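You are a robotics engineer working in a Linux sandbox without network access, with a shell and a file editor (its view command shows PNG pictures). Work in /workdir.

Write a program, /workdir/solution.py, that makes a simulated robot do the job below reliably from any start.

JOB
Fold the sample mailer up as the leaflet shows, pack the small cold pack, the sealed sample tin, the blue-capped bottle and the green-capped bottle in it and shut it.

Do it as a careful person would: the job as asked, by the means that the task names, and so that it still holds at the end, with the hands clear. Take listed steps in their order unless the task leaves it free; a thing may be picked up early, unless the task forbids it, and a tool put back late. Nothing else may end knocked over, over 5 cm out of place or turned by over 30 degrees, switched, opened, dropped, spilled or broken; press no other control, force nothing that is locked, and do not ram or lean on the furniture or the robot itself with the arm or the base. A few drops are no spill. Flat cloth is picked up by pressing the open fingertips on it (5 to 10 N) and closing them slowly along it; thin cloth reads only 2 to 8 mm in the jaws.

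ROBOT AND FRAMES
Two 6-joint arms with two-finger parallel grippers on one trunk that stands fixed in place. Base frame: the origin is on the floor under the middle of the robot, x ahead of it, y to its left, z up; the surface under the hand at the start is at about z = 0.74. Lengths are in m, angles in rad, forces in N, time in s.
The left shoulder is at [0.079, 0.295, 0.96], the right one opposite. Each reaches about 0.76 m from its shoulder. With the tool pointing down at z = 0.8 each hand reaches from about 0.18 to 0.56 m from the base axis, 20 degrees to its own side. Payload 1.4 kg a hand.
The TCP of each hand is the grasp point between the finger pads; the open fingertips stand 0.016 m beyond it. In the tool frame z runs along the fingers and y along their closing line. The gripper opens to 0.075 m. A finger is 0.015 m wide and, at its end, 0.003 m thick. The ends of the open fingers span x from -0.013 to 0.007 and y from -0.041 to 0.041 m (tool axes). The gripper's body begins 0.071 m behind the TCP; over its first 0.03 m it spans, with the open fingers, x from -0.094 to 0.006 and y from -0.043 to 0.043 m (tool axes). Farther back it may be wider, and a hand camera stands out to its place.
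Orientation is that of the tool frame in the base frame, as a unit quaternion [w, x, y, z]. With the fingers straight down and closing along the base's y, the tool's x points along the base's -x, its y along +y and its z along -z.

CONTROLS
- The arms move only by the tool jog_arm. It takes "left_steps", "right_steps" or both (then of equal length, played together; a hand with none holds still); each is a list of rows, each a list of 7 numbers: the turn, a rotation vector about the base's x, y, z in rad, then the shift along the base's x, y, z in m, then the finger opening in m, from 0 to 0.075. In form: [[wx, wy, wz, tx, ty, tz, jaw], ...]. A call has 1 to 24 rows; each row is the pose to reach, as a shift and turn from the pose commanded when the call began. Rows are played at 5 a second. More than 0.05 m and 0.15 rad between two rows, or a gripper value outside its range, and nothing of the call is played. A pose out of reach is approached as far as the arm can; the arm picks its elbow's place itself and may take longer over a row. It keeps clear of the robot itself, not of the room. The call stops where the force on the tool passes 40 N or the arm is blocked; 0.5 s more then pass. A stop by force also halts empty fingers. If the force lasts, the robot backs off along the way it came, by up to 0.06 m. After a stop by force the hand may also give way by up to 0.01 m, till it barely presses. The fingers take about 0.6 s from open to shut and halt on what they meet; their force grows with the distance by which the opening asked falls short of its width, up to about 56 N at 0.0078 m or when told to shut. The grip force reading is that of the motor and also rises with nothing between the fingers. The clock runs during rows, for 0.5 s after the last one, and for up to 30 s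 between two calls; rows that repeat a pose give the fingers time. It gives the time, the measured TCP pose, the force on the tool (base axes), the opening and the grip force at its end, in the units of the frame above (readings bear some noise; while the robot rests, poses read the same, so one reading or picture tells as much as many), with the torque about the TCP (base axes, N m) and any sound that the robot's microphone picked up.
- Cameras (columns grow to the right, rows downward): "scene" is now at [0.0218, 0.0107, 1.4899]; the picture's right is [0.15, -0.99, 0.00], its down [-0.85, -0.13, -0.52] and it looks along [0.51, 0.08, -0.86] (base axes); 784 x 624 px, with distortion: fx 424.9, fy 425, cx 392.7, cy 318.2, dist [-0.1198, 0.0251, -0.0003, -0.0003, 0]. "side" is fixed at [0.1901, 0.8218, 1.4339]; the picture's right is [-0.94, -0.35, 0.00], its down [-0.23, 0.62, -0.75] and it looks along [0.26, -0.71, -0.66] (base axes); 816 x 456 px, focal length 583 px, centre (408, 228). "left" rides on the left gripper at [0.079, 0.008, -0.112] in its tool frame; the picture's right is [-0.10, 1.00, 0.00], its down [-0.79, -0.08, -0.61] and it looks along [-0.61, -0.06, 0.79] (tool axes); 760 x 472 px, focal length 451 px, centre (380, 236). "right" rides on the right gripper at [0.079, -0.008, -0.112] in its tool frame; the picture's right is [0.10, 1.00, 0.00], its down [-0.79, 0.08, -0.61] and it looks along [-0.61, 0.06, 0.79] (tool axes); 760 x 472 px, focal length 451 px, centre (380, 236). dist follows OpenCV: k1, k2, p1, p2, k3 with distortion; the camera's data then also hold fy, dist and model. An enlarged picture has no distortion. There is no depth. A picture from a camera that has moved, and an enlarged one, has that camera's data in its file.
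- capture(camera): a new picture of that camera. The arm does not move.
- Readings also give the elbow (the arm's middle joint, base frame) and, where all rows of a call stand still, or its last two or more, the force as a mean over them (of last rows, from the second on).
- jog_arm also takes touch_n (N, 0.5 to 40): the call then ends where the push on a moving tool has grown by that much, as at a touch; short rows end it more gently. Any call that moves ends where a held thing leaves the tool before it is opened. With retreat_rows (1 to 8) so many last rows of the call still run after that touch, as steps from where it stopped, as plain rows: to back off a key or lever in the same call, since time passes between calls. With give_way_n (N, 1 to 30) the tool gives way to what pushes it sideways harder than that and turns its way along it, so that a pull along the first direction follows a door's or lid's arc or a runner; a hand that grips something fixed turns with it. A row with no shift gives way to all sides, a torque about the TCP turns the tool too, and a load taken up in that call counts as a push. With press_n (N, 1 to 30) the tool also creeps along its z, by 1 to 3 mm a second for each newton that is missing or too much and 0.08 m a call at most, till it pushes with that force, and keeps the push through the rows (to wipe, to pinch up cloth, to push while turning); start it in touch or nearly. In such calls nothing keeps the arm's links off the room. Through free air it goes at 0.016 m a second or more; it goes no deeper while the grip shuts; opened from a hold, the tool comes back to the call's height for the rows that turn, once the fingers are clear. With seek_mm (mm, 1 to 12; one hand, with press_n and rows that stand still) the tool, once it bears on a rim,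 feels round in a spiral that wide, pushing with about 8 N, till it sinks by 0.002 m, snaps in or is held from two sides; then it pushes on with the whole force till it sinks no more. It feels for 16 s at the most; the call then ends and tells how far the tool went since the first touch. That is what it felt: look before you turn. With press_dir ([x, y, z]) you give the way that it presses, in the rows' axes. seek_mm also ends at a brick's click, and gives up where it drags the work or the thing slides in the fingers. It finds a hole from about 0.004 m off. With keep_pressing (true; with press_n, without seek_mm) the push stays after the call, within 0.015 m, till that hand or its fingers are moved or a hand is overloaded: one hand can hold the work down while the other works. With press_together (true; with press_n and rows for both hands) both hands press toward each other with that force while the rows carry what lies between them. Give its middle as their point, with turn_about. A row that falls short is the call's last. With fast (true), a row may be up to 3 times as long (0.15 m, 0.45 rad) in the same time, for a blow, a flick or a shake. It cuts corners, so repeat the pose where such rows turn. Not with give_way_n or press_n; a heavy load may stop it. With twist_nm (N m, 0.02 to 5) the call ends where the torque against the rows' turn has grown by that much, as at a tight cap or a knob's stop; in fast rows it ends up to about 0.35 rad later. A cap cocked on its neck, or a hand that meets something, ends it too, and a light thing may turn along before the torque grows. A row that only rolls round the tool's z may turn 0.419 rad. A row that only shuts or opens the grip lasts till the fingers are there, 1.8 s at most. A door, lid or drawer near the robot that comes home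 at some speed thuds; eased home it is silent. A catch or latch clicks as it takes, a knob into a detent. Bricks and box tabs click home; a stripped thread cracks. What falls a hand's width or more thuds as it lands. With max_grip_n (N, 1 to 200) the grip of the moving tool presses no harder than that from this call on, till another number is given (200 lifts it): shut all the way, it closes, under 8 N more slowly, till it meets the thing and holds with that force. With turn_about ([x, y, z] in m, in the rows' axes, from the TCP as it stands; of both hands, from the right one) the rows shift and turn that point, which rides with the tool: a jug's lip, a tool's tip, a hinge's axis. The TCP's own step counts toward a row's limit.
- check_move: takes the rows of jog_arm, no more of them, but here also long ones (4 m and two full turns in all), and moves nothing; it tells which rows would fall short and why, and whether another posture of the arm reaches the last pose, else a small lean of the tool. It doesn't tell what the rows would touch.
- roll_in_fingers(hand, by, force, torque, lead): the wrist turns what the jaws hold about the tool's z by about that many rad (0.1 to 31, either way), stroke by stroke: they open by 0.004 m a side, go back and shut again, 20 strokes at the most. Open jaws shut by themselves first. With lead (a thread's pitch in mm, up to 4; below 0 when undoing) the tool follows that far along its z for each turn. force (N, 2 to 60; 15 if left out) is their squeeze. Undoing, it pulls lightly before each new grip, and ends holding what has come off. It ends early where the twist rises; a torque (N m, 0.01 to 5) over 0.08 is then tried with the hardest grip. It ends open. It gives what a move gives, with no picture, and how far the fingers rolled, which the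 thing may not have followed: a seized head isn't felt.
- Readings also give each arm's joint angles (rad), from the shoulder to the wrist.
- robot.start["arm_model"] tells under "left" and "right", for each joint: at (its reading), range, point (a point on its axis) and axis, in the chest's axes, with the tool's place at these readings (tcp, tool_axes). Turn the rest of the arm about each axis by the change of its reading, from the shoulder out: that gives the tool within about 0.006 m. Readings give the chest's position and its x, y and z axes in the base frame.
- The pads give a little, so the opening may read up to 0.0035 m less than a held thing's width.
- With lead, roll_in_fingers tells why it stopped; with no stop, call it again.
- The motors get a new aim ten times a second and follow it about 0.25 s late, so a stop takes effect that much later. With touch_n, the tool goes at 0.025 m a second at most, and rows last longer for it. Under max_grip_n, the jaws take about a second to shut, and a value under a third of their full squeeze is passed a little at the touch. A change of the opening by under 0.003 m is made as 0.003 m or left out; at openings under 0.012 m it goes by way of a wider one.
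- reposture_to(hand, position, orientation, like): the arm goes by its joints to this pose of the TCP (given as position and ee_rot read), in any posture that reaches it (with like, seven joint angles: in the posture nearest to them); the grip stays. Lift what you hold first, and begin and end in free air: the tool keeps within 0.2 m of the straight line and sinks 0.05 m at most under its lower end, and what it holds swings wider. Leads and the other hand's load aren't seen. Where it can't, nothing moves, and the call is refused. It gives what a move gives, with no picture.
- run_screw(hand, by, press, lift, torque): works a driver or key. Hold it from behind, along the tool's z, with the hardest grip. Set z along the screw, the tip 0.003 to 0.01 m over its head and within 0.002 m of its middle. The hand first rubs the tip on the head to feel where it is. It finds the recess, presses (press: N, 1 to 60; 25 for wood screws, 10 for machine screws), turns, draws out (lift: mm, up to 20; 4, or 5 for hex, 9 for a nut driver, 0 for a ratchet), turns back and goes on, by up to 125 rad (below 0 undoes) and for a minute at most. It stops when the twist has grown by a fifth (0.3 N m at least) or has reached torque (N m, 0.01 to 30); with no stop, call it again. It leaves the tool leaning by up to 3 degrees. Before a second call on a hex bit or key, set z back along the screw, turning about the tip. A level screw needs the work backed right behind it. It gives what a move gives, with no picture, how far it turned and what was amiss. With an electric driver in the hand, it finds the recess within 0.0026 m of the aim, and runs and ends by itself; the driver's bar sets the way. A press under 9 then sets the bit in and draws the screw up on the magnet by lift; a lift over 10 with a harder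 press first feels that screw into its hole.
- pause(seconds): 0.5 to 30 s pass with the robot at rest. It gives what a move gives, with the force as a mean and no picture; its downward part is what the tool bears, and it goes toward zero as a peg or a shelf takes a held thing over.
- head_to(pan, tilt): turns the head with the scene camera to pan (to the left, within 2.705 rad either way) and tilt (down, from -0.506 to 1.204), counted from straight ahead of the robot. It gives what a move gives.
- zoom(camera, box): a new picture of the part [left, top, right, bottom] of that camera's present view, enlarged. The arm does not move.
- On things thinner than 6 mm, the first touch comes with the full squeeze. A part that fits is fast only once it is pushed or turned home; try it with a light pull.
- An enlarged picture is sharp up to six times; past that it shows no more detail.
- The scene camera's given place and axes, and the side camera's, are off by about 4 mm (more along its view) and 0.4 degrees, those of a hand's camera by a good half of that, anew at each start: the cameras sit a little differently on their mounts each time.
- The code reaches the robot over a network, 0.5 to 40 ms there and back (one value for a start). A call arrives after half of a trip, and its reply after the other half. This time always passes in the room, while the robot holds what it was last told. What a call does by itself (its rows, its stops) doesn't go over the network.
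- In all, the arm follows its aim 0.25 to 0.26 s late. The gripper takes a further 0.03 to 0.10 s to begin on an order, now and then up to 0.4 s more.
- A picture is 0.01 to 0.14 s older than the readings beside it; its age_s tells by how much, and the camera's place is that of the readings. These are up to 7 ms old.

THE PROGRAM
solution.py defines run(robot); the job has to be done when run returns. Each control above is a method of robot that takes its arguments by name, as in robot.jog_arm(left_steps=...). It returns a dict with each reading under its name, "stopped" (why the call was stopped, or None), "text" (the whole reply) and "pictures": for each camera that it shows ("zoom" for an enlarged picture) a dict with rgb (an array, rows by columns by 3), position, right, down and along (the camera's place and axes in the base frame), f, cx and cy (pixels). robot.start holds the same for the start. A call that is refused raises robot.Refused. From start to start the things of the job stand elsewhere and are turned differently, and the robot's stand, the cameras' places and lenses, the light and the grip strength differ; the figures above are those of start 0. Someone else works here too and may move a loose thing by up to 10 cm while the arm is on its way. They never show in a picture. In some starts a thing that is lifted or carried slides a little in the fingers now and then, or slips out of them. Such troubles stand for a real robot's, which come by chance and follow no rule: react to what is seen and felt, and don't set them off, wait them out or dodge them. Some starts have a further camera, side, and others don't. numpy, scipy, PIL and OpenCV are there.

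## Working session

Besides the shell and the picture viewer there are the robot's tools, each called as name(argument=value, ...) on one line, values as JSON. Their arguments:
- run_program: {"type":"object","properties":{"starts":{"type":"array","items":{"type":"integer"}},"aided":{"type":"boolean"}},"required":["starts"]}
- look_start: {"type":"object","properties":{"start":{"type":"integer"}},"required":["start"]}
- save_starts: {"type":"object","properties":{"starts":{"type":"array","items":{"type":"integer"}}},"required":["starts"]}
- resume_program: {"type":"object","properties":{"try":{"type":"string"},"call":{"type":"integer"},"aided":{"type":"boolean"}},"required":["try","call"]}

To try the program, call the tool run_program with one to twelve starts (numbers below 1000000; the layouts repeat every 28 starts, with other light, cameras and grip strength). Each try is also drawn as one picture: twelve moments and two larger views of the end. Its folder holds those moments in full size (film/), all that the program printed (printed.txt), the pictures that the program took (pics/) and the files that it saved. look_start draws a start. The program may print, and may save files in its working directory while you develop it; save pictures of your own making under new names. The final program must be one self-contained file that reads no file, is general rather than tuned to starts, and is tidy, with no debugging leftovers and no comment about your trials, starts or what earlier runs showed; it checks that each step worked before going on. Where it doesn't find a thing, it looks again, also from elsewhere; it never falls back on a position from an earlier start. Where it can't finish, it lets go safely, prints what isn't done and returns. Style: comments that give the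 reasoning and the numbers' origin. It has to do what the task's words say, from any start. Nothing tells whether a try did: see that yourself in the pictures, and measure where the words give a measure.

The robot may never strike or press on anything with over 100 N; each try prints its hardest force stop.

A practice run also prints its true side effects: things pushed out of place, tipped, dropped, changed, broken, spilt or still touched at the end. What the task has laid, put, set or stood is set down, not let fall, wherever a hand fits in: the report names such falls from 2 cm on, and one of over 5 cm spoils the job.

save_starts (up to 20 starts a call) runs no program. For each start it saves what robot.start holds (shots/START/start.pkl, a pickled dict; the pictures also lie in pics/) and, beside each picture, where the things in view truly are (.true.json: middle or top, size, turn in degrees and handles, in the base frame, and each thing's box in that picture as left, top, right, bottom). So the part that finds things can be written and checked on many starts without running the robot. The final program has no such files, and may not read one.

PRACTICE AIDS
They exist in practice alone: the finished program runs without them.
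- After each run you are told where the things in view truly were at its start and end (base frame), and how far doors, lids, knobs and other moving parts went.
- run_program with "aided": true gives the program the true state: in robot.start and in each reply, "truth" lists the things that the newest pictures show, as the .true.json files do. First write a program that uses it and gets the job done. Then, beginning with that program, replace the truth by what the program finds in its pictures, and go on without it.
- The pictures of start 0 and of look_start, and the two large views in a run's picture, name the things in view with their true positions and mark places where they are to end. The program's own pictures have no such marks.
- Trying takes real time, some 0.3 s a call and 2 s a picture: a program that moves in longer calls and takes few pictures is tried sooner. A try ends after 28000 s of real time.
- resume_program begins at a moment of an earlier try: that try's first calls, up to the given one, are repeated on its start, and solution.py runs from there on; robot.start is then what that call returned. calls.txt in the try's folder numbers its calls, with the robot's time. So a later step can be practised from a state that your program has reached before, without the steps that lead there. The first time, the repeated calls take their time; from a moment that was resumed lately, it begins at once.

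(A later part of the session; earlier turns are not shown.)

```bash
cd /workdir; sed -n 1,440p dev/job.py
```

```text
# ----------------------------------------------------------------------------------------------------------- the job

PARK = np.array([0.3, 0.48, 0.96])      # where the left hand waits, out of the head's view of the mailer
# The poses from which a hand looks at the blank: x, y, z from its middle, and the leans out and back and the roll.
# They span the poses that the folding needs.
SIGHTS = [(-0.03, 0.12, 0.10, 0, 15, 20), (-0.04, 0.06, 0.07, 35, 10, 0), (0, 0.12, 0.07, 40, 0, 60),
          (0.02, 0.04, 0.08, 10, 35, 40), (-0.07, 0, 0.07, 0, 0, -20), (-0.06, 0.1, 0.07, 0, 30, 90),
          (0.02, 0.1, 0.06, 20, 40, -10)]
# How far a grasping hand leans back: as it fits into the mailer, and as it only serves to fetch a thing.
PACKING_LEANS, FETCHING_LEANS = (22, 30, 14), (6, -2, -10, -18, 38, 46, 54)
# A fingertip drags the blank by the middle of a panel; under the large base, the table's friction would win.
DRAG_POINTS = np.array([(x, s * y, 2) for x, y in ((0, 135), (87, 122), (-87, 122), (175, 115), (175, 45), (250, 55),
                                                   (-87, 55), (87, 55)) for s in (1, -1)])
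# The blank's balance point and, after it, the corners that stand out most.
EXTREMES = np.array([(55, 0, 2)] + [(x, s * y, 2) for x, y in ((284, 70), (198, 148), (48, 238), (-48, 238),
                                                               (-117, 135)) for s in (1, -1)])
# The front and back walls are pushed up along this y: the front wall has a notch in its middle.
WALL_Y = -30


def crease_force(angle, rest, r):
    """The force that holds a wall at this angle from r mm off its crease, if it would stay at rest by itself.

    A crease of that length takes 5 N mm a degree; it springs back by 13 degrees and 0.35 of its bend at the most.
    """
    return np.clip(angle - rest, 0, 13 + 0.35 * angle) * 5 / r


class Job:
    def __init__(self, robot):
        self.rig, self.box, self.items = Rig(robot), Mailer(), things_to_pack()
        self.head, self.head_shift, self.head_turn = None, np.zeros(3), np.eye(3)
        self.edge = self.sides = self.leaflet = self.backdrop = None    # the table and what stands on it
        self.across = self.home = None      # where the mailer lies for its first two walls, and for all the rest
        self.holder = self.held = None      # the arm that holds the front wall, and how the mailer lies in it

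    def steps(self):
        left, right = self.rig.arms
        return [('find the blank', self.survey),
                ('calibrate the left arm', partial(self.calibrate, left)),
                ('calibrate the right arm', partial(self.calibrate, right)),
                ('make room', self.make_room),
                ('turn the blank', self.turn_blank),
                ('keep the room clear', self.make_room),
                ('lift the edges', self.lift_edges),
                ('raise the back wall', self.back_wall),
                ('raise the front wall', self.front_wall),
                ('set the mailer square', self.square_up),
                ('fold the right back ear', partial(self.ear, right, 'back')),
                ('fold the right front ear', partial(self.ear, right, 'front')),
                ('fold the left back ear', partial(self.ear, left, 'back')),
                ('fold the left front ear', partial(self.ear, left, 'front')),
                ('lock the side walls', self.side_walls),
                *((f'pack the {item.name}', partial(self.pack, item)) for item in self.items),
                ('bend the flap', self.flap),
                ('bend the left wing', partial(self.wing, left)),
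                ('bend the right wing', partial(self.wing, right)),
                ('shut the lid', self.shut)]

    # ------------------------------------------------------------------------------------------ doing and checking

    def repeat(self, done, go, tries, panels=()):
        """Have a go, look (at these panels too), and so on till done; gives whether it is."""
        for _ in range(tries):
            if done():
                return True
            try:
                go()
            except Stopped:
                print('RETREAT')  #dev
                self.retreat()
            self.look(*panels)
        return done()

    def until(self, done, go, complaint, tries=5, panels=()):
        if not self.repeat(done, go, tries, panels):
            raise Failed(complaint)

    def park(self, *arms):
        arms = arms or self.rig.arms
        for arm in arms:
            arm.bias[:] = 0
        self.rig.move({arm: [(PARK * [1, arm.side, 1], DOWN)] for arm in arms}, speed=0.22)
        for arm in arms:
            if arm.unsure:
                self.rig.reposture(arm)

    def retreat(self):
        """From wherever the hands are: let go safely, and park."""
        self.holder = None
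        for arm in self.rig.arms:
            for _ in range(3):
                with suppress(Stopped):
                    self.withdraw(arm)
                    break

    def withdraw(self, arm):
        rig, load = self.rig, arm.load
        arm.bias[:], arm.load = 0, None
        if isinstance(load, Item) and arm.holds(load):
            # What is still in the fingers goes back to where it came from: up, out past the lid's wing, and down.
            arm.load, (x, y, _) = load, arm.pose()[0]
            aside = arm.side * max(arm.side * y, 0.2)
            rig.move({arm: [(np.array([x, y, TABLE + 0.12]),), (np.array([x, aside, TABLE + 0.12]),)]})
            self.set_down(arm, load, *load.source)
        p, Q = arm.pose()
        if abs(p[1]) < 0.42 or p[2] < 0.9:
            # The opened fingers are drawn out along their length, and leave above the standing lid's reach.
            rig.go(arm, p, Q, np.clip(arm.width + 0.015, 0.02, 0.075), hold=2, max_grip_n=200)
            out = p - 0.08 * Q[:, 2]
            x, z = np.clip(out[0], 0.3, 0.38), TABLE + 0.26
            rig.move({arm: [(out,), (np.array([x, out[1], z]), lean(arm, 0, 35)), (np.array([x, 0.4 * arm.side, z]),)]},
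                     speed=0.1)
        self.park(arm)

    # ----------------------------------------------------------------------------------------------------- looking

    def picture(self, points):
        """An enlarged picture from the head of the part of its view that holds these points."""
        uv, size = self.head.project(points), np.array(self.head.rgb.shape[1::-1])
        half = min(((np.ptp(uv, axis=0) + 40) / size).max(), 1) * size / 2
        middle = np.clip((uv.min(0) + uv.max(0)) / 2, half, size - half)
        picture = Picture(self.rig.zoom(np.r_[middle - half, middle + half].round().astype(int).tolist()))
        picture.c, picture.R = picture.c + self.head_shift, self.head_turn @ picture.R
        return picture

    def hand_picture(self, arm):
        """A picture from the hand, with the camera's calibrated pose, and the camera's mount."""
        # A picture is older than its readings, so the hand rests first.
        self.rig.pause(0.5)
        picture = Picture(self.rig.capture(arm.name))
        mount = arm.mount(picture)
        picture.c, picture.R = arm.camera(mount, arm.q)
        return picture, mount

    def look(self, *panels):
        """Fit the mailer's place, and the angles of these panels and the loose ones, to a new picture."""
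        box = self.box
        panels = list(dict.fromkeys(box.loose + list(panels)))
        origin, yaw, angles, fits = box.origin, box.yaw, box.angles, []
        # The mailer may have been moved by 10 cm: if it doesn't fit where it was left, it is sought to each side.
        for shift in ((0, 0, 0), (0.06, 0, 0), (-0.06, 0, 0), (0, 0.06, 0), (0, -0.06, 0)):
            box.origin, box.yaw, box.angles = origin + shift, yaw, dict(angles)
            for _ in range(3):
                before = box.origin
                picture = self.picture(np.concatenate(box.solids()))
                share = box.fit(picture, picture.card_evidence(self.backdrop), panels)
                # If it has gone farther than this, part of it may have been outside the picture.
                if np.linalg.norm(box.origin - before) < 0.03:
                    break
            fits.append((share, box.origin, box.yaw, box.angles, picture))
            if share > 0.6:
                break
        share, box.origin, box.yaw, box.angles, picture = max(fits, key=lambda fit: fit[0])
        self.share = share  #dev
        if share < 0.35:
            raise Failed('the mailer is not seen any more')
        return picture

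    def survey(self):
        """Find the blank, the table's edges and the leaflet, and choose where to work."""
        rig, box = self.rig, self.box
        self.park()
        corners = np.array([(x, y, TABLE) for x in (0.2, 0.85) for y in (-0.58, 0.58)])
        for pan, tilt in ((0.0, 1.0), (0.3, 1.1), (-0.3, 0.9)):
            rig.call('head_to', pan=pan, tilt=tilt)
            self.head = View(rig.capture('scene'))
            picture = self.picture(corners)
            if box.find_flat(picture) > 0.6:
                break
        else:
            raise Failed('the flat mailer was not found')
        self.backdrop = find_backdrop(picture, box, *find_table(picture))
        # The blank's known shape and height tell how the head's camera sits on its mount.
        picture = self.look()
        c, R = locate_camera(picture, box, (6, 4, 3, 3))[:2]
        self.head_shift, self.head_turn = c - picture.c, R @ picture.R.T
        picture = self.picture(corners)
        self.edge, self.sides = find_table(picture)
        self.backdrop = find_backdrop(picture, box, self.edge, self.sides)
        self.leaflet = GRID[self.backdrop == PAPER][:, 0].min(initial=0.9)
        # The base stays on the table, and as near as it can to x = 0.41, where the hands can lean every way.
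        self.across = np.array([max(0.38, self.edge + 0.06), -0.01, TABLE])
        self.home = np.array([np.clip(self.edge + 0.08, 0.43, 0.46), 0, TABLE])
        print('head', self.head_shift * 1000, 'table', self.edge, self.sides, self.leaflet)  #dev

    def calibrate(self, arm):
        """The hand camera looks at the flat blank from several sides, which tells where the hand truly is."""
        rig, box, s = self.rig, self.box, arm.side
        seen_at = [box.origin, box.yaw]

        def go():
            seen_at[:] = box.origin, box.yaw
            arm.sights, arm.cal = [], 0 * arm.cal
            x, y, _ = box.at(60, 0, 0)
            middle = np.array([np.clip(x - 0.06, 0.34, 0.44), 0.5 * y, TABLE])
            for x, y, z, out, back, yaw in SIGHTS:
                rig.go(arm, middle + [x, y * s, z], rx(-s * out) @ ry(-back) @ rz(-s * yaw) @ DOWN, 0, speed=0.2)
                picture, mount = self.hand_picture(arm)
                # 60 px are the 6 degrees and few mm by which the uncalibrated hand may be off.
                c, R, weight, fits = locate_camera(picture, box, (60, 40, 25, 12, 6, 4, 3))
                if fits:
                    arm.sights.append((arm.q, mount, c, R, weight))
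                    arm.calibrate()
            self.park(arm)
        # The sights only count if nobody has moved the blank meanwhile.
        self.until(lambda: len(arm.sights) >= 4 and box.lies_at(*seen_at, 0.004, 1.5), go,
                   f'the {arm.name} hand camera does not see the blank')

    def views(self):
        """Pictures of the table: from the head, then from the hands for what an arm or the lid may hide."""
        yield self.picture(np.array([(x, y, TABLE) for x in (self.edge, 0.8) for y in self.sides]))
        for (y, z, back), arm in itertools.product(((0.48, 0.96, 0), (0.3, 0.92, -12)), self.rig.arms):
            self.rig.go(arm, np.array([0.3, y * arm.side, z]), lean(arm, 0, back))
            picture = self.hand_picture(arm)[0]
            self.park(arm)
            yield picture

    def find_items(self, items):
        def others(item):
            return [other.centre for other in self.items if other is not item and other.centre is not None]
        # The bottles come first: their caps tell them from the tin, which is as white as they are.
        missing = items[::-1]
        for picture in self.views():
            missing = [item for item in missing if not item.find(picture, self.backdrop, others(item))]
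            if not missing:
                return
        raise Failed(f'the {missing[0].name} was not found')

    # ------------------------------------------------------------------------------------- taking and setting down

    def hand_for(self, item):
        return self.rig.left if item.centre[1] >= 0 else self.rig.right

    def plan_grasp(self, arm, item, leans):
        """The handiest grasp across the thing that the arm reaches (position, rotation, lean), or None."""
        p = item.centre + item.grip_z * UP
        bearing = arm.bearing(p)
        options = []
        # The jaws square up a thing that lies askew between them: a bottle by 40 degrees, a wide thing by 20.
        most = 40 if item.width < 0.03 else 20
        for flip, askew in itertools.product((0, 180), range(-most, most + 1, 10)):
            turn = askew if item.round else (item.yaw + flip + askew - bearing + 180) % 360 - 180
            # The wrist rolls by 118 degrees either way.
            for back, out in itertools.product(leans if abs(turn) < 112 else (), (0, -8 * np.sign(turn))):
                Q = rz(bearing + turn) @ rx(out) @ ry(-back) @ DOWN
                cost = abs(askew) / 10 + abs(back - PACKING_LEANS[0]) / 10 + abs(out) / 5 + abs(turn) / 60
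                # A grasp within 15 degrees of one that the arm has been stopped in comes last.
                options.append((cost + 10 * sum(np.linalg.norm(Q - bad) < 0.35 for bad in item.balked), Q, back))
        options.sort(key=lambda option: option[0])
        return next(((p, Q, back) for _, Q, back in options if arm.can_grasp(p, Q)), None)

    def pick(self, item):
        """Take the thing up; the hand camera has the last word on where it is. Gives the arm and its lean."""
        rig, arm, leans = self.rig, self.hand_for(item), PACKING_LEANS + FETCHING_LEANS
        plan = self.plan_grasp(arm, item, leans)
        if not plan:
            raise Failed(f'the {item.name} is out of reach')
        try:
            for _ in range(4):
                p, Q, _ = plan
                hover, expected = p + Q @ HOVER + 0.012 * UP, item.centre
                rig.move({arm: [(hover + 0.04 * UP, Q, 0.075), (hover,)]})
                seen = item.fit(self.hand_picture(arm)[0], self.backdrop, [*item.centre[:2], item.yaw])
                plan = seen and self.plan_grasp(arm, item, leans)
                print('  found', item.name, (item.centre - expected) * 1000, round(item.yaw), plan and (round(np.degrees(np.arctan2(-plan[1][0, 1], plan[1][1, 1]))), plan[2]))  #dev
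                if not plan or np.linalg.norm(item.centre - expected) <= 0.02:
                    break
            if plan:
                p, Q, back = plan
                rig.move({arm: [(p + 0.05 * UP, Q), (p + 0.028 * UP,)]})
                rig.settle(arm, within=0.003)
                rig.go(arm, p, speed=0.03)
                rig.settle(arm)
        except Stopped:
            item.balked.append(Q)
            raise
        if not plan:
            raise Stopped(f'the {item.name} is not where it was')
        rig.grip(arm, 8, force=20)
        print('  picked', arm.width, (arm.pose()[0] - p) * 1000)  #dev
        if not arm.holds(item):
            raise Stopped(f'the {item.name} was missed')
        arm.load, item.source = item, (p, Q)
        rig.go(arm, p + 0.04 * UP)
        return arm, back

    def set_down(self, arm, item, p, Q):
        rig = self.rig
        rig.move({arm: [(p + 0.04 * UP, Q), (p + 0.012 * UP,)]})
        rig.settle(arm, within=0.003)
        rig.go(arm, p + 0.001 * UP, speed=0.015, hold=1)
        arm.load, item.centre = None, p - item.grip_z * UP
        rig.go(arm, jaw=min(item.width + 0.02, 0.075), hold=3)
        rig.go(arm, p + 0.07 * UP)

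    def room(self):
        """For each cell of the grid, its distance from all that the mailer and the low hands will sweep."""
        box, shares = self.box, np.linspace(0, 1, 16)
        sides = [panel[3] for name, panel in PANELS.items() if name.endswith(('outer wall', 'inner wall'))]
        swept = [(BLANK, box.origin + t * (self.across - box.origin), box.yaw + t * (90 - box.yaw)) for t in shares]
        swept += [(sides, self.across + t * (self.home - self.across), 90 - 90 * t) for t in shares]
        # The lanes of the hands that go under the front wall and the flap, and later under the side walls.
        swept += [([rectangle(-245, 400, 65)], self.across + [0.075, 0, 0], 90),
                  ([rectangle(-360, 360, 62)], self.home + [0.025, 0, 0], 90)]
        free = np.ones(GRID.shape[:2], np.uint8)
        for polygons, origin, yaw in swept:
            paint(free, polygons, yaw, cell_of(origin), 0)
        return clearance(free)

    def set_aside(self, arm, item, back):
        """Put the held thing down at the nearest place that is out of the way and easy to take it from again."""
        x, y, reach = GRID[..., 0], GRID[..., 1], arm.distance(GRID)
        margins = [self.room() - 0.06, clearance(~np.isin(self.backdrop, (PAPER, BROWN))) - 0.1,
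                   x - self.edge - 0.05, y - self.sides[0] - 0.04, self.sides[1] - 0.04 - y,
                   # A hand that leans back reaches farther out and less far in.
                   reach - 0.2 - 0.004 * back, 0.47 + 0.0035 * min(back, 22) - reach,
                   x - 0.335, 0.5 - np.abs(y), arm.side * y]
        margins += [np.linalg.norm(GRID - other.centre[:2], axis=-1) - 0.09 for other in self.items if other is not item]
        score = np.minimum(np.min(margins, 0), 0.005) - 0.02 * np.linalg.norm(GRID - item.centre[:2], axis=-1)
        for k in np.argsort(-score.ravel())[:3000:15]:
            p = np.r_[GRID.reshape(-1, 2)[k], TABLE + item.grip_z]
            now, later = (rz(arm.bearing(p)) @ ry(-a) @ DOWN for a in (back, 14 if p[0] < 0.4 else 30))
            if arm.can_grasp(p, now) and arm.can_grasp(p, later):
                print('aside', item.name, p, np.min(margins, 0).ravel()[k].round(3))  #dev
                self.set_down(arm, item, p, now)
                return
        raise Failed(f'there is no place for the {item.name}')

    def make_room(self):
        """What lies in the way, or where no grasp that fits into the mailer reaches it, is set aside."""
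        awkward, put_at = [], {}

        def done():
            self.find_items(self.items)
            room = self.room()
            awkward.clear()
            for item in sorted(self.items, key=lambda item: -abs(item.centre[1])):
                cells = cell_of(np.concatenate(item.solids(*item.centre[:2], item.yaw)))
                rows, columns = np.clip(cells, 0, np.array(room.shape) - 1).astype(int).T
                clear = room[rows, columns].min() > 0.01 and self.plan_grasp(self.hand_for(item), item, PACKING_LEANS)
                # What still lies where it was put has the best place there is.
                if not clear and np.linalg.norm(item.centre - put_at.get(item, 0)) > 0.025:
                    awkward.append(item)
            return not awkward

        def go():
            item = awkward[0]
            arm, back = self.pick(item)
            self.set_aside(arm, item, back)
            put_at[item] = item.centre
            self.park(arm)
        self.until(done, go, 'there is no room to fold the mailer', 12)

    # ---------------------------------------------------------------------------------------------- the flat blank

    def turn_blank(self):
        """The lid goes to the left: the front and back walls then fold along y, with a hand on either side."""
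        box = self.box

        def go():
            self.drag(self.across, 90)
            self.park()
        self.look()
        for within, degrees, tries in ((0.02, 5, 8), (0.03, 10, 4)):
            if self.repeat(partial(box.lies_at, self.across, 90, within, degrees), go, tries):
                return
        raise Failed('the blank could not be turned')

    def plan_drag(self, origin, yaw):
        """For as much of the way as one drag can go: each arm's fingertip track, and the blank's pose at its end.

        One point of the blank goes straight to its goal while the blank turns about it. A fingertip that pushes
        away from the robot lifts off, as the wrist is soft, so the tracks with the least of that are preferred.
        """
        box, best = self.box, (0, None, None)
        for share, lead in itertools.product((1, 0.8, 0.6, 0.45, 0.3, 0.2), DRAG_POINTS):
            first, last = box.at(*lead), origin + rz(yaw) @ lead / 1000
            yaws = np.linspace(box.yaw, box.yaw + share * (yaw - box.yaw), 7)
            origins = [p - rz(a) @ lead / 1000 for p, a in zip(np.linspace(first, first + share * (last - first), 7), yaws)]
            tracks, extremes = (np.array([p + points @ rz(a).T / 1000 for p, a in zip(origins, yaws)])
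                                for points in (DRAG_POINTS, EXTREMES))
            # The blank neither tips over the table's edge nor touches the leaflet.
            balance, farthest = extremes[:, 0, 0], extremes[..., 0].max(1)
            if (balance.min() < min(balance[0], self.edge + 0.04) - 0.001
                    or farthest.max() > max(farthest[0], self.leaflet - 0.01) + 0.001):
                continue
            # Each fingertip stays over the table and within its reach, and the hands stay 13 cm apart.
            x, y = tracks[..., 0], tracks[..., 1]
            left, right = ((x.min(0) > max(self.edge + 0.015, 0.26)) & (arm.distance(tracks).max(0) < 0.58)
                           & ((arm.side * y).min(0) > -0.1) for arm in self.rig.arms)
            apart = (y[:, :, None] - y[:, None] - 0.2 * np.abs(x[:, :, None] - x[:, None])).min(0)
            away = np.maximum(np.diff(x, axis=0), 0).sum(0)
            score = 1 + 0.3 * share + np.minimum(apart, 0.22) - 2 * np.maximum(away, away[:, None])
            score *= left[:, None] & right & (apart > 0.13)
            if score.max() > best[0]:
                pair = np.unravel_index(score.argmax(), score.shape)
                best = score.max(), dict(zip(self.rig.arms, (tracks[:, i] for i in pair))), (origins[-1], yaws[-1])
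        if best[1] is None:
            raise Failed('the hands find no hold on the blank')
        self.planned = best[2]; print('drag', best[2])  #dev
        return best[1:]

    def drag(self, origin, yaw):
        """Two shut fingertips press on the blank with 6 N each and slide it along."""
        rig, box, down = self.rig, self.box, -6 * UP
        tracks, (origin, yaw) = self.plan_drag(origin, yaw)
        # A hand reaches a far point only if it leans back.
        leans = {a: lean(a, 20, np.interp(a.distance(T).max(), [0.45, 0.61], [0, 32]), 60) for a, T in tracks.items()}
        rig.move({a: [(T[0] + 0.06 * UP, leans[a], 0), (T[0] + 0.008 * UP,)] for a, T in tracks.items()})
        rig.settle(*rig.arms, within=0.003)
        rig.move({a: [(T[0],), (None, None, None, down)] for a, T in tracks.items()}, speed=0.012, hold=1)
        paths = {}
        for a, T in tracks.items():
            # The table's friction takes about 5 N along the track.
            pull = 5 * unit(np.gradient(T, axis=0) + 1e-9) * min(1, np.linalg.norm(T[-1] - T[0]) / 0.01)
            pull[:, 0] = np.minimum(pull[:, 0], 1.5)
            paths[a] = [(p, None, None, down + force) for p, force in zip(T, pull)]
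        rig.move(paths, speed=0.06, hold=1)
        # A fingertip that is to go away from the robot stays behind; it is aimed that much farther.
        lags = {a: (T[-1] - a.pose()[0])[0] for a, T in tracks.items()}
        late = {a: [(a.aim[0] + [lag + 0.006, 0, 0], None, None, a.push)] for a, lag in lags.items() if lag > 0.008}
        if late:
            rig.move(late, speed=0.06, hold=1)
        ends = {a: a.pose()[0] for a in rig.arms}
        rig.move({a: [(p, None, None, down / 2), (p + 0.002 * UP,), (p + 0.06 * UP,)] for a, p in ends.items()})
        # The blank slips a little, so the next look begins two thirds of the way along.
        box.origin, box.yaw = (box.origin + 2 * origin) / 3, (box.yaw + 2 * yaw) / 3

    def lift_edges(self):
        """The front wall and the flap are bent until their edges stand high enough for a fingertip to go under."""
        rig, box = self.rig, self.box
        # Of the two sides of the notch, the one nearer to x = 0.41 leaves the wrist more room to turn.
        far = box.origin[0] > 0.405
        for arm, panel, edge, need in ((rig.right, 'front wall', (-119.3, 30 if far else -40), 14),
                                       (rig.left, 'flap', (284, 20 if far else -20), 17)):
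            box.loose.append(panel)
            self.until(lambda: box.angles[panel] > need, partial(self.span_fold, arm, edge),
```

```bash
cd /workdir; sed -n 440,800p dev/job.py
```

```text
            self.until(lambda: box.angles[panel] > need, partial(self.span_fold, arm, edge),
                       f'the {panel} could not be lifted', 7)

    def span_fold(self, arm, edge):
        """Bend a flat panel by the point edge of its free edge, with one open hand that spans its crease.

        The inner fingertip presses the next panel down, the outer pad grips the edge, and the hand rolls 40 degrees
        about the inner fingertip. A grip of 12 N lifts the edge and does not buckle the card.
        """
        rig, box = self.rig, self.box
        away = np.sign(edge[0]) * box.R[:, 0]
        axis = np.cross(away, UP)
        # The outer fingertip stands on the table, 3 mm (2.4 degrees) lower than the inner one.
        Q0 = rot(axis * np.radians(-2.4)) @ facing(away, 0, 12)
        s = -np.sign(Q0[:, 1] @ away)

        def inner(Q, jaw):
            return Q @ [0.007, s * jaw / 2, 0]
        pivot = box.at(*edge, 2) - 0.0705 * away
        p = pivot - inner(Q0, 0.075)
        rig.move({arm: [(p + 0.06 * UP, Q0, 0.075), (p + 0.007 * UP,)]})
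        rig.settle(arm)
        rig.move({arm: [(p,), (None, None, None, wrench(-10 * UP, inner(Q0, 0)))]}, speed=0.012, hold=1)
        rig.go(arm, pivot - inner(Q0, 0.0705), push=wrench(-18 * UP, inner(Q0, 0.03)))
        rig.grip(arm, 5, force=12)
        span, path = np.clip(arm.width, 0.066, 0.072), []
        print('  span', arm.width, end='')  #dev
        for turn in range(5, 41, 5):
            Q = rot(axis * np.radians(turn)) @ Q0
            # The crease takes 0.2 N m once it is bent by 25 degrees.
            push = wrench(-18 * UP, inner(Q, span)) + np.r_[0, 0, 0, 0.2 * min(turn / 25, 1) * axis]
            path.append((pivot - inner(Q, span), Q, 0, push))
        rig.move({arm: path}, hold=1)
        print('  top', arm.width)  #dev
        arm.jaw = 0.075
        rig.go(arm, push=arm.push, hold=1, max_grip_n=200)
        top = arm.aim[0]
        rig.move({arm: [(top + 0.002 * UP,), (top + 0.03 * UP + 0.005 * away,), (p + 0.06 * UP, Q0)]})
        self.park(arm)

    # ---------------------------------------------------------------------------------------- front and back walls

    def on_wall(self, end, angle, r, out, force=0):
        """A path's point: the shut fingertips r mm up the outer face of the front (end -1) or back wall (end 1)."""
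        box, a = self.box, np.radians(angle)
        up, normal = np.array([end * np.cos(a), 0, np.sin(a)]), np.array([-end * np.sin(a), 0, np.cos(a)])
        # Half of the card, and as much of a fingertip's 3 mm as faces it.
        clear = 1.5 + 3 * abs(np.sin(np.radians(angle + out)))
        p = box.at(*([54 * end, WALL_Y, 1.5] + r * up - clear * normal))
        return p, facing(end * box.R[:, 0], out), 0, force * box.R @ normal

    def wall_arc(self, end, first, last, rest):
        """The path that takes a wall from one angle to another; rest: where it would stay by itself."""
        # The hand leans out as far as the table allows, and behind the back wall as far as the lid needs.
        leans = ([25, 60, 140], [55, 55, 52]) if end < 0 else ([45, 90, 140], [70, 52, 44])
        path = []
        for angle in np.linspace(first, last, 2 + int(abs(last - first) / 12)):
            r = np.interp(angle, [60, 140], [56, 52])
            path.append(self.on_wall(end, angle, r, np.interp(angle, *leans), crease_force(angle, rest, r)))
        return path

    def press_base(self, arm, x, y, Q, force, come=(0, 0, 0)):
        """The shut fingertips come down, by way of this offset, and hold the base on the table."""
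        rig = self.rig
        # The lowest corner of the leaning fingertips lies this far below their middle.
        p = self.box.at(x, y, 3) + (0.003 * abs(Q[2, 1]) + 0.007 * abs(Q[2, 0])) * UP
        rig.move({arm: [(p + come + 0.1 * UP, Q, 0), (p + come + 0.012 * UP,), (p + 0.008 * UP,)]})
        rig.settle(arm, within=0.003)
        # Any faster, the hard touch would set off the robot's force stop.
        rig.move({arm: [(p - 0.001 * UP,), (None, None, None, -force * UP)]}, speed=0.012, hold=1)

    def let_up(self, arm, shift):
        p = arm.pose()[0]
        self.rig.move({arm: [(p,), (p + 0.008 * UP,), (p + shift,)]})

    def crease(self, arm, end, angle):
        """Push a wall on to this angle, hold it there, and let it come back.

        Held for a while, a crease keeps two thirds of its bend beyond 12 degrees; 155 leave a wall just past upright.
        """
        rig, box = self.rig, self.box
        Q, extra = arm.aim[1], 0
        for k in range(6):
            x, _, z = box.local(arm.pose()[0])
            r = np.hypot(end * x - 54, z - 1.5)
            now = np.degrees(np.arctan2(z - 1.5, end * x - 54) + 2 / r)
            print('  wall', round(now), round(r), round(extra, 1))  #dev
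            if k and now > angle - 2:
                break
            # Half a newton more for each mm that is missing.
            extra = min(extra + (0.5 * np.radians(angle - now) * r if k else 0), 17)
            p, _, _, push = self.on_wall(end, angle, np.clip(r, 48, 55), 45, crease_force(angle, 0, 52) + extra)
            rig.go(arm, p, Q, 0, push, speed=0.04, hold=1)
        rig.pause(25)
        rest = 0.667 * (angle - 12)
        rig.move({arm: self.wall_arc(end, angle - 8, rest - 20, rest + 10)}, speed=0.08)

    def raise_back(self):
        """The right hand holds the base. The left goes under the flap, swings lid and wall up, and pushes the wall."""
        rig, box, y = self.rig, self.box, WALL_Y
        left, right = rig.arms
        X, rest = box.R[:, 0], box.angles['back wall']
        rig.go(left, box.at(295, y, 80), facing(X, 58), 0)
        self.press_base(right, -28, y, facing(-X, 33), 22)
        if rest < 35:
            rig.go(left, box.at(295, y, 15))
            rig.settle(left)
            # The fingertip creeps outward as it goes: sliding inward, its friction would fold the lid's crease.
            swing = [self.on_wall(1, a, np.interp(a, [14, 108], [200, 208]), np.interp(a, [44, 108], [60, 45]), 1)
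                     for a in np.linspace(14, 116, 10)]
            back = [self.on_wall(1, a, 205, out) for a, out in ((85, 52), (70, 58), (55, 64), (40, 68))]
            rig.move({left: [(box.at(260, y, 12),)] + swing + back}, speed=0.09)
            rest = 42
        rig.go(left, box.at(190, y, 60), facing(X, 70), speed=0.09)
        rig.move({left: [(box.at(130, y, 36),)] + self.wall_arc(1, 40, 136, rest)}, speed=0.06)
        # Bent that far, the wall presses its ears on the side walls and leaves them, and the lid, bent backward.
        box.angles.update({'back wall': 88, 'lid': -22, 'left back ear': -43, 'right back ear': -43})
        self.crease(left, 1, 156)
        self.let_up(right, 0.1 * UP - 0.05 * X)
        rig.go(left, box.at(200, y, 90), facing(X, 55))
        self.park()

    def over_the_lid(self):
        """While the mailer lies across, the left hand's way from its own side to the base."""
        box = self.box
        return [(box.at(x, WALL_Y, 260), facing(box.R[:, 0], 0, 40)) for x in (190, -15)]

    def raise_front(self):
        """The left hand holds the base from above; the right goes under the front wall's edge and pushes it over."""
        rig, box, y = self.rig, self.box, WALL_Y
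        left, right = rig.arms
        X, rest = box.R[:, 0], box.angles['front wall']
        rig.move({left: self.over_the_lid() + [(box.at(-15, y, 150), facing(X, 0, 22), 0)],
                  right: [(box.at(-132, y, 60), facing(-X, 55), 0)]})
        # The left hand comes down clear of the standing lid and only then moves up to the back wall.
        self.press_base(left, 17, -10, facing(X, 0, 27), 15, come=-0.025 * X)
        # The edge stands 16 mm high or more; the fingertips' lowest corner passes 2 mm over the table.
        rig.move({right: [(box.at(-128, y, 50),), (box.at(-128, y, 14),)]})
        rig.settle(right, within=0.003)
        rig.go(right, box.at(-126, y, 7.5), speed=0.015)
        rig.settle(right)
        rig.go(right, box.at(-110, y, 9), speed=0.02)
        rig.move({right: self.wall_arc(-1, 25, 138, rest)}, speed=0.06)
        box.angles.update({'front wall': 92, 'left front ear': -43, 'right front ear': -43})
        self.crease(right, -1, 155)
        self.let_up(left, 0.1 * UP - 0.025 * X)
        rig.move({right: [(box.at(-140, -10, 80),), (PARK * [1, -1, 1], DOWN)], left: self.over_the_lid()[::-1]})
        self.park()

    def back_wall(self):
        self.box.loose += ['back wall', 'lid']
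        self.until(lambda: self.box.angles['back wall'] > 78, self.raise_back, 'the back wall does not stand')

    def front_wall(self):
        self.until(lambda: self.box.angles['front wall'] > 80, self.raise_front, 'the front wall does not stand')
        self.box.loose.remove('front wall')

    # ----------------------------------------------------------------------------- holding it by the front wall

    def on_front(self, arm, y):
        """The pose of a hand that pinches the upright front wall from above, 23 mm down from its edge."""
        box, tilt = self.box, ry(-2)
        return box.at(*([-54, y, 1.5] + tilt @ [0, 0, 42])), box.R @ tilt @ lean(arm, 25, 0, 90)

    def take_front(self, arm, y):
        rig = self.rig
        p, Q = self.on_front(arm, y)
        rig.move({arm: [(p - 0.06 * Q[:, 2], Q, 0.04), (p,)]})
        rig.settle(arm, within=0.003)
        rig.grip(arm, 4)
        # The card reads 2 mm between the pads.
        if not 0.0008 < arm.width < 0.006:
            raise Stopped('the front wall was missed')
        arm.load = self.box

    def unpinch(self, arm, jaw):
        """Open the fingers, give them time, and draw them back along their length."""
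        p, Q = arm.aim
        arm.load = None
        self.rig.move({arm: [(None,), (None, None, jaw), (None,), (None,), (p - 0.06 * Q[:, 2],)]})

    def square_up(self, within=0.015, degrees=5):
        """The left hand carries the mailer by its front wall to its home, with the lid away from the robot."""
        rig, box, arm, y = self.rig, self.box, self.rig.left, -20

        def go():
            if box.yaw > 30:
                rig.move({arm: self.over_the_lid() + [(box.at(-45, WALL_Y, 120), facing(box.R[:, 0], 0, 27))]})
            self.take_front(arm, y)
            path = []
            for origin, yaw in zip(np.linspace(box.origin, self.home, 12), np.linspace(box.yaw, 0, 12)):
                box.origin, box.yaw = origin, yaw
                p, Q = self.on_front(arm, y)
                path.append((p + 0.006 * UP, Q))
            rig.move({arm: path + [(p + 0.002 * UP,)]}, speed=0.08)
            rig.settle(arm, within=0.003)
            self.unpinch(arm, 0.03)
            self.park(arm)
        self.until(partial(box.lies_at, self.home, 0, within, degrees), go, 'the mailer could not be set square')

    def hold_for(self, worker, y=50):
        """The other hand pinches the front wall, y mm to its own side, and presses the mailer on the table."""
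        arm = self.rig.other(worker)
        if self.holder is arm and arm.width > 0.0008:
            return
        self.let_go()
        self.square_up(0.03, 10)
        self.take_front(arm, y * arm.side)
        self.rig.go(arm, push=-12 * UP)
        self.holder = arm
        self.look()
        self.held = self.box.local(arm.pose()[0]), self.box.yaw, arm.pose()[1]

    def follow(self):
        """The model goes with the hand that holds the mailer, as that hand gives way."""
        box, (p, Q), (point, yaw, Q0) = self.box, self.holder.pose(), self.held
        box.yaw = yaw + np.degrees(rotvec(Q @ Q0.T)[2])
        box.origin = np.r_[(p - box.R @ point / 1000)[:2], TABLE]

    def let_go(self):
        if self.holder:
            self.unpinch(self.holder, 0.03)
            self.park(self.holder)
            self.holder = None

    def come_near(self, arm):
        """With the mailer held by the other hand, this one comes to its side of it, in front of the lid's wing."""
        self.hold_for(arm)
        self.rig.go(arm, self.box.at(-20, 220 * arm.side, 125), self.box.R @ lean(arm, 35, 10, 30))

    # -------------------------------------------------------------------------------------------------------- ears

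    def on_ear(self, arm, wall, angle, Q, r=41, pushing=True):
        """A path's point: the shut fingertips r mm along the outer face of an ear of the front or back wall."""
        box, s, a, end = self.box, arm.side, np.radians(angle), 1 if wall == 'back' else -1
        # Pushed low, the ear bends and not its wall; the fingers stay above the flat side wall's 3 mm.
        r, z = np.interp(angle, [90, 150], [r, 38]), np.interp(angle, [80, 120], [22, 17])
        crease = np.array([end * (54 + z / np.tan(np.radians(box.angles[wall + ' wall']))), s * 100.2, z])
        out, normal = np.array([-end * np.sin(a), s * np.cos(a), 0]), np.array([-end * np.cos(a), -s * np.sin(a), 0])
        clear = 1.5 + 6 * abs(Q[:, 0] @ normal) + 3 * abs(Q[:, 1] @ normal)
        # An ear's crease is under a third as long as a wall's, and takes 1.5 N mm a degree.
        force = pushing * np.clip(angle + 25, 0, 22 + 0.35 * angle) * 1.5 / r
        return box.at(*(crease + r * out - clear * normal)), box.R @ Q, 0, force * box.R @ normal

    def start_back_ear(self, arm):
        """Bring the back ear forward with the hand held low, under the lid's wing; gives whether it came."""
        rig, box = self.rig, self.box
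        aside, first = box.R @ [0, 0.05 * arm.side, 0], min(box.angles[arm.name + ' back ear'], 0)

        def at(angle, r, pushing=True):
            return self.on_ear(arm, 'back', angle, lean(arm, 60, np.interp(angle, [-40, 0], [16, 8])), r, pushing)
        behind = box.at(71 - 45 * np.sin(np.radians(first)), 126 * arm.side, 22)
        rig.move({arm: [(behind + 1.4 * aside + 0.05 * UP, at(first, 36)[1], 0), (behind + aside,)]})
        rig.settle(arm, within=0.003)
        rig.move({arm: [(behind,), at(first, 36)]}, speed=0.05)
        rig.track(arm, [at(a, np.interp(a, [30, 90], [36, 32])) for a in np.linspace(first, 90, 9)[1:]], 0.05)
        print('  ear1', box.local(arm.pose()[0]), box.local(arm.aim[0]))  #dev
        # The fingertips are aimed at x = 22; if they are held back, the wall has given way instead of the ear.
        came = box.local(arm.pose()[0])[0] < 36
        rig.pause(1)
        arm.bias[:] = 0
        rig.move({arm: [at(a, 32, False) for a in (60, 30, 5)]}, speed=0.08)
        rig.go(arm, arm.aim[0] + 1.2 * aside + 0.02 * UP)
        return came

    def fold_ear(self, arm, wall):
        """Push an ear round into the mailer; held at 145 degrees, it comes back to about 86."""
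        rig, box = self.rig, self.box
        aside = box.R @ [0, 0.05 * arm.side, 0]

        def at(angle, pushing=True):
            # The hand keeps clear of the lid's wing at the back, and of the front wall's top at the front.
            Q = (lean(arm, 36, 27, 88) if wall == 'back' else
                 lean(arm, 42, np.interp(angle, [40, 140], [20, -8]), np.interp(angle, [90, 160], [90, 60])))
            return self.on_ear(arm, wall, angle, Q, pushing=pushing)
        if wall == 'back':
            first, last, wide = -5, 142, np.zeros(3)
            rig.go(arm, R=at(first)[1])
        else:
            first, last, wide = box.angles[arm.name + ' front ear'] - 22, 147, -0.014 * box.R[:, 0]
        p, Q = at(first)[:2]
        rig.move({arm: [(p + wide + aside + 0.04 * UP, Q, 0), (p + wide + 0.5 * aside + 0.003 * UP,), (p,)]}, speed=0.1)
        rig.track(arm, [at(a) for a in (*np.arange(first + 22, last - 8, 16), last, last)], 0.06)
        rig.pause(15)
        arm.bias[:] = 0
        rig.move({arm: [at(a, False) for a in (115, 90, 65)]}, speed=0.08)
        rig.go(arm, arm.aim[0] + 1.2 * aside + 0.04 * UP)

    def ear(self, arm, wall):
        box, ear = self.box, f'{arm.name} {wall} ear'

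        def go():
            self.come_near(arm)
            if wall == 'front' or self.start_back_ear(arm):
                self.fold_ear(arm, wall)
            self.park(arm)
            box.angles[ear] = 86
        # An ear that is in lies within the mailer's outline and keeps the expected angle; one that is not shows.
        self.look(ear)
        self.until(lambda: box.angles[ear] > 65, go, f'the {ear} does not stay in', panels=[ear])
        box.angles[ear] = 88

    # -------------------------------------------------------------------------------------------------- side walls

    def straighten(self, arm):
        """Draw the lid forward by its top, which brings a leaning back wall upright."""
        rig, box, s = self.rig, self.box, arm.side
        self.come_near(arm)
        rig.move({arm: [(box.at(0, 170 * s, 190), box.R @ lean(arm, 45, 38)), (box.at(150, 125 * s, 190),),
                        (box.at(150, 65 * s, 182),)]})
        rig.go(arm, box.at(55, 65 * s, 188), speed=0.08, hold=2)
        rig.move({arm: [(box.at(115, 65 * s, 186),), (box.at(115, 150 * s, 195),), (box.at(0, 200 * s, 150),)]},
                 speed=0.08)
        self.park(arm)

    def beside(self, arm, y, z, out, push=(0, 0), back=22, x=-8):
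        """A path's point for the shut fingertips at the arm's own side wall; y and the push count outward."""
        box, s = self.box, arm.side
        return box.at(x, s * y, z), box.R @ rx(-s * out) @ ry(-back) @ DOWN, 0, box.R @ [0, s * push[0], push[1]]

    def astride(self, arm, y, z, out, jaw, push=(0, 0), back=45):
        """As beside, for the open hand's inner fingertip. It leans back so that its palm is over the wall's top."""
        p, Q, _, push = self.beside(arm, y, z, out, push, back, 28)
        return p + arm.side * jaw / 2 * Q[:, 1], Q, jaw, push

    def swing_side(self, arm):
        """Swing the flat side up against the ears, and bend its upper part in over them."""
        rig, holder = self.rig, self.holder
        # The holder lifts the mailer, so that the fingertips can go under the side's edge (at y = 238).
        p = holder.aim[0]
        rig.move({arm: [self.beside(arm, y, z, 55, back=5, x=-22) for y, z in ((260, 70), (256, 13))],
                  holder: [(None,), (p + 0.028 * UP,)]})
        rig.settle(arm, holder, within=0.003)
        rig.go(arm, *self.beside(arm, 222, 10, 55, back=5, x=-22), speed=0.05)
        rig.move({holder: [(p,), (None, None, None, -12 * UP)]}, speed=0.04)
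        self.follow()
        path = []
        for angle in np.linspace(10, 90, 8):
            # About the outer wall's crease, with the fingertips near the inner wall's free edge.
            a, r = np.radians(angle), np.interp(angle, [10, 90], [121, 112])
            y, z = 103.3 + r * np.cos(a) + 4 * np.sin(a), 1.5 + r * np.sin(a) - 3 * np.cos(a)
            path.append(self.beside(arm, y, z, np.interp(angle, [50, 90], [55, 45]), (-np.sin(a), np.cos(a)),
                                    min(22, angle / 2), np.interp(angle, [10, 90], [-22, -8])))
        rig.move({arm: path}, speed=0.08)
        self.follow()
        path = []
        for angle in range(0, 106, 15):
            # About the outer wall's top. That crease has to break before the inner wall's, or it never bends.
            a = np.radians(angle)
            y, z = 103.3 - 38 * np.sin(a) + 4 * np.cos(a), 66.4 + 38 * np.cos(a) + 4 * np.sin(a)
            path.append(self.beside(arm, y, z, np.interp(angle, [0, 90], [45, 30]), (-3.5 * np.cos(a), -3.5 * np.sin(a))))
        rig.track(arm, path, 0.06)
        rig.pause(10)
        arm.bias[:] = 0
        rig.move({arm: [self.beside(arm, *point) for point in ((85, 95, 36), (125, 100, 45), (180, 82, 45))]}, speed=0.1)

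    def roll_side(self, arm):
        """The open hand straddles the wall; its inner fingertip rolls the inner wall down as the jaws close in."""
        rig = self.rig
        rig.go(arm, *self.astride(arm, 155, 102, 45, 0.07), hold=3)
        for part in ([(100, 102, 36, 0.07, (-1, -0.5)), (64, 94, 26, 0.07, (-1, -1.5))],
```

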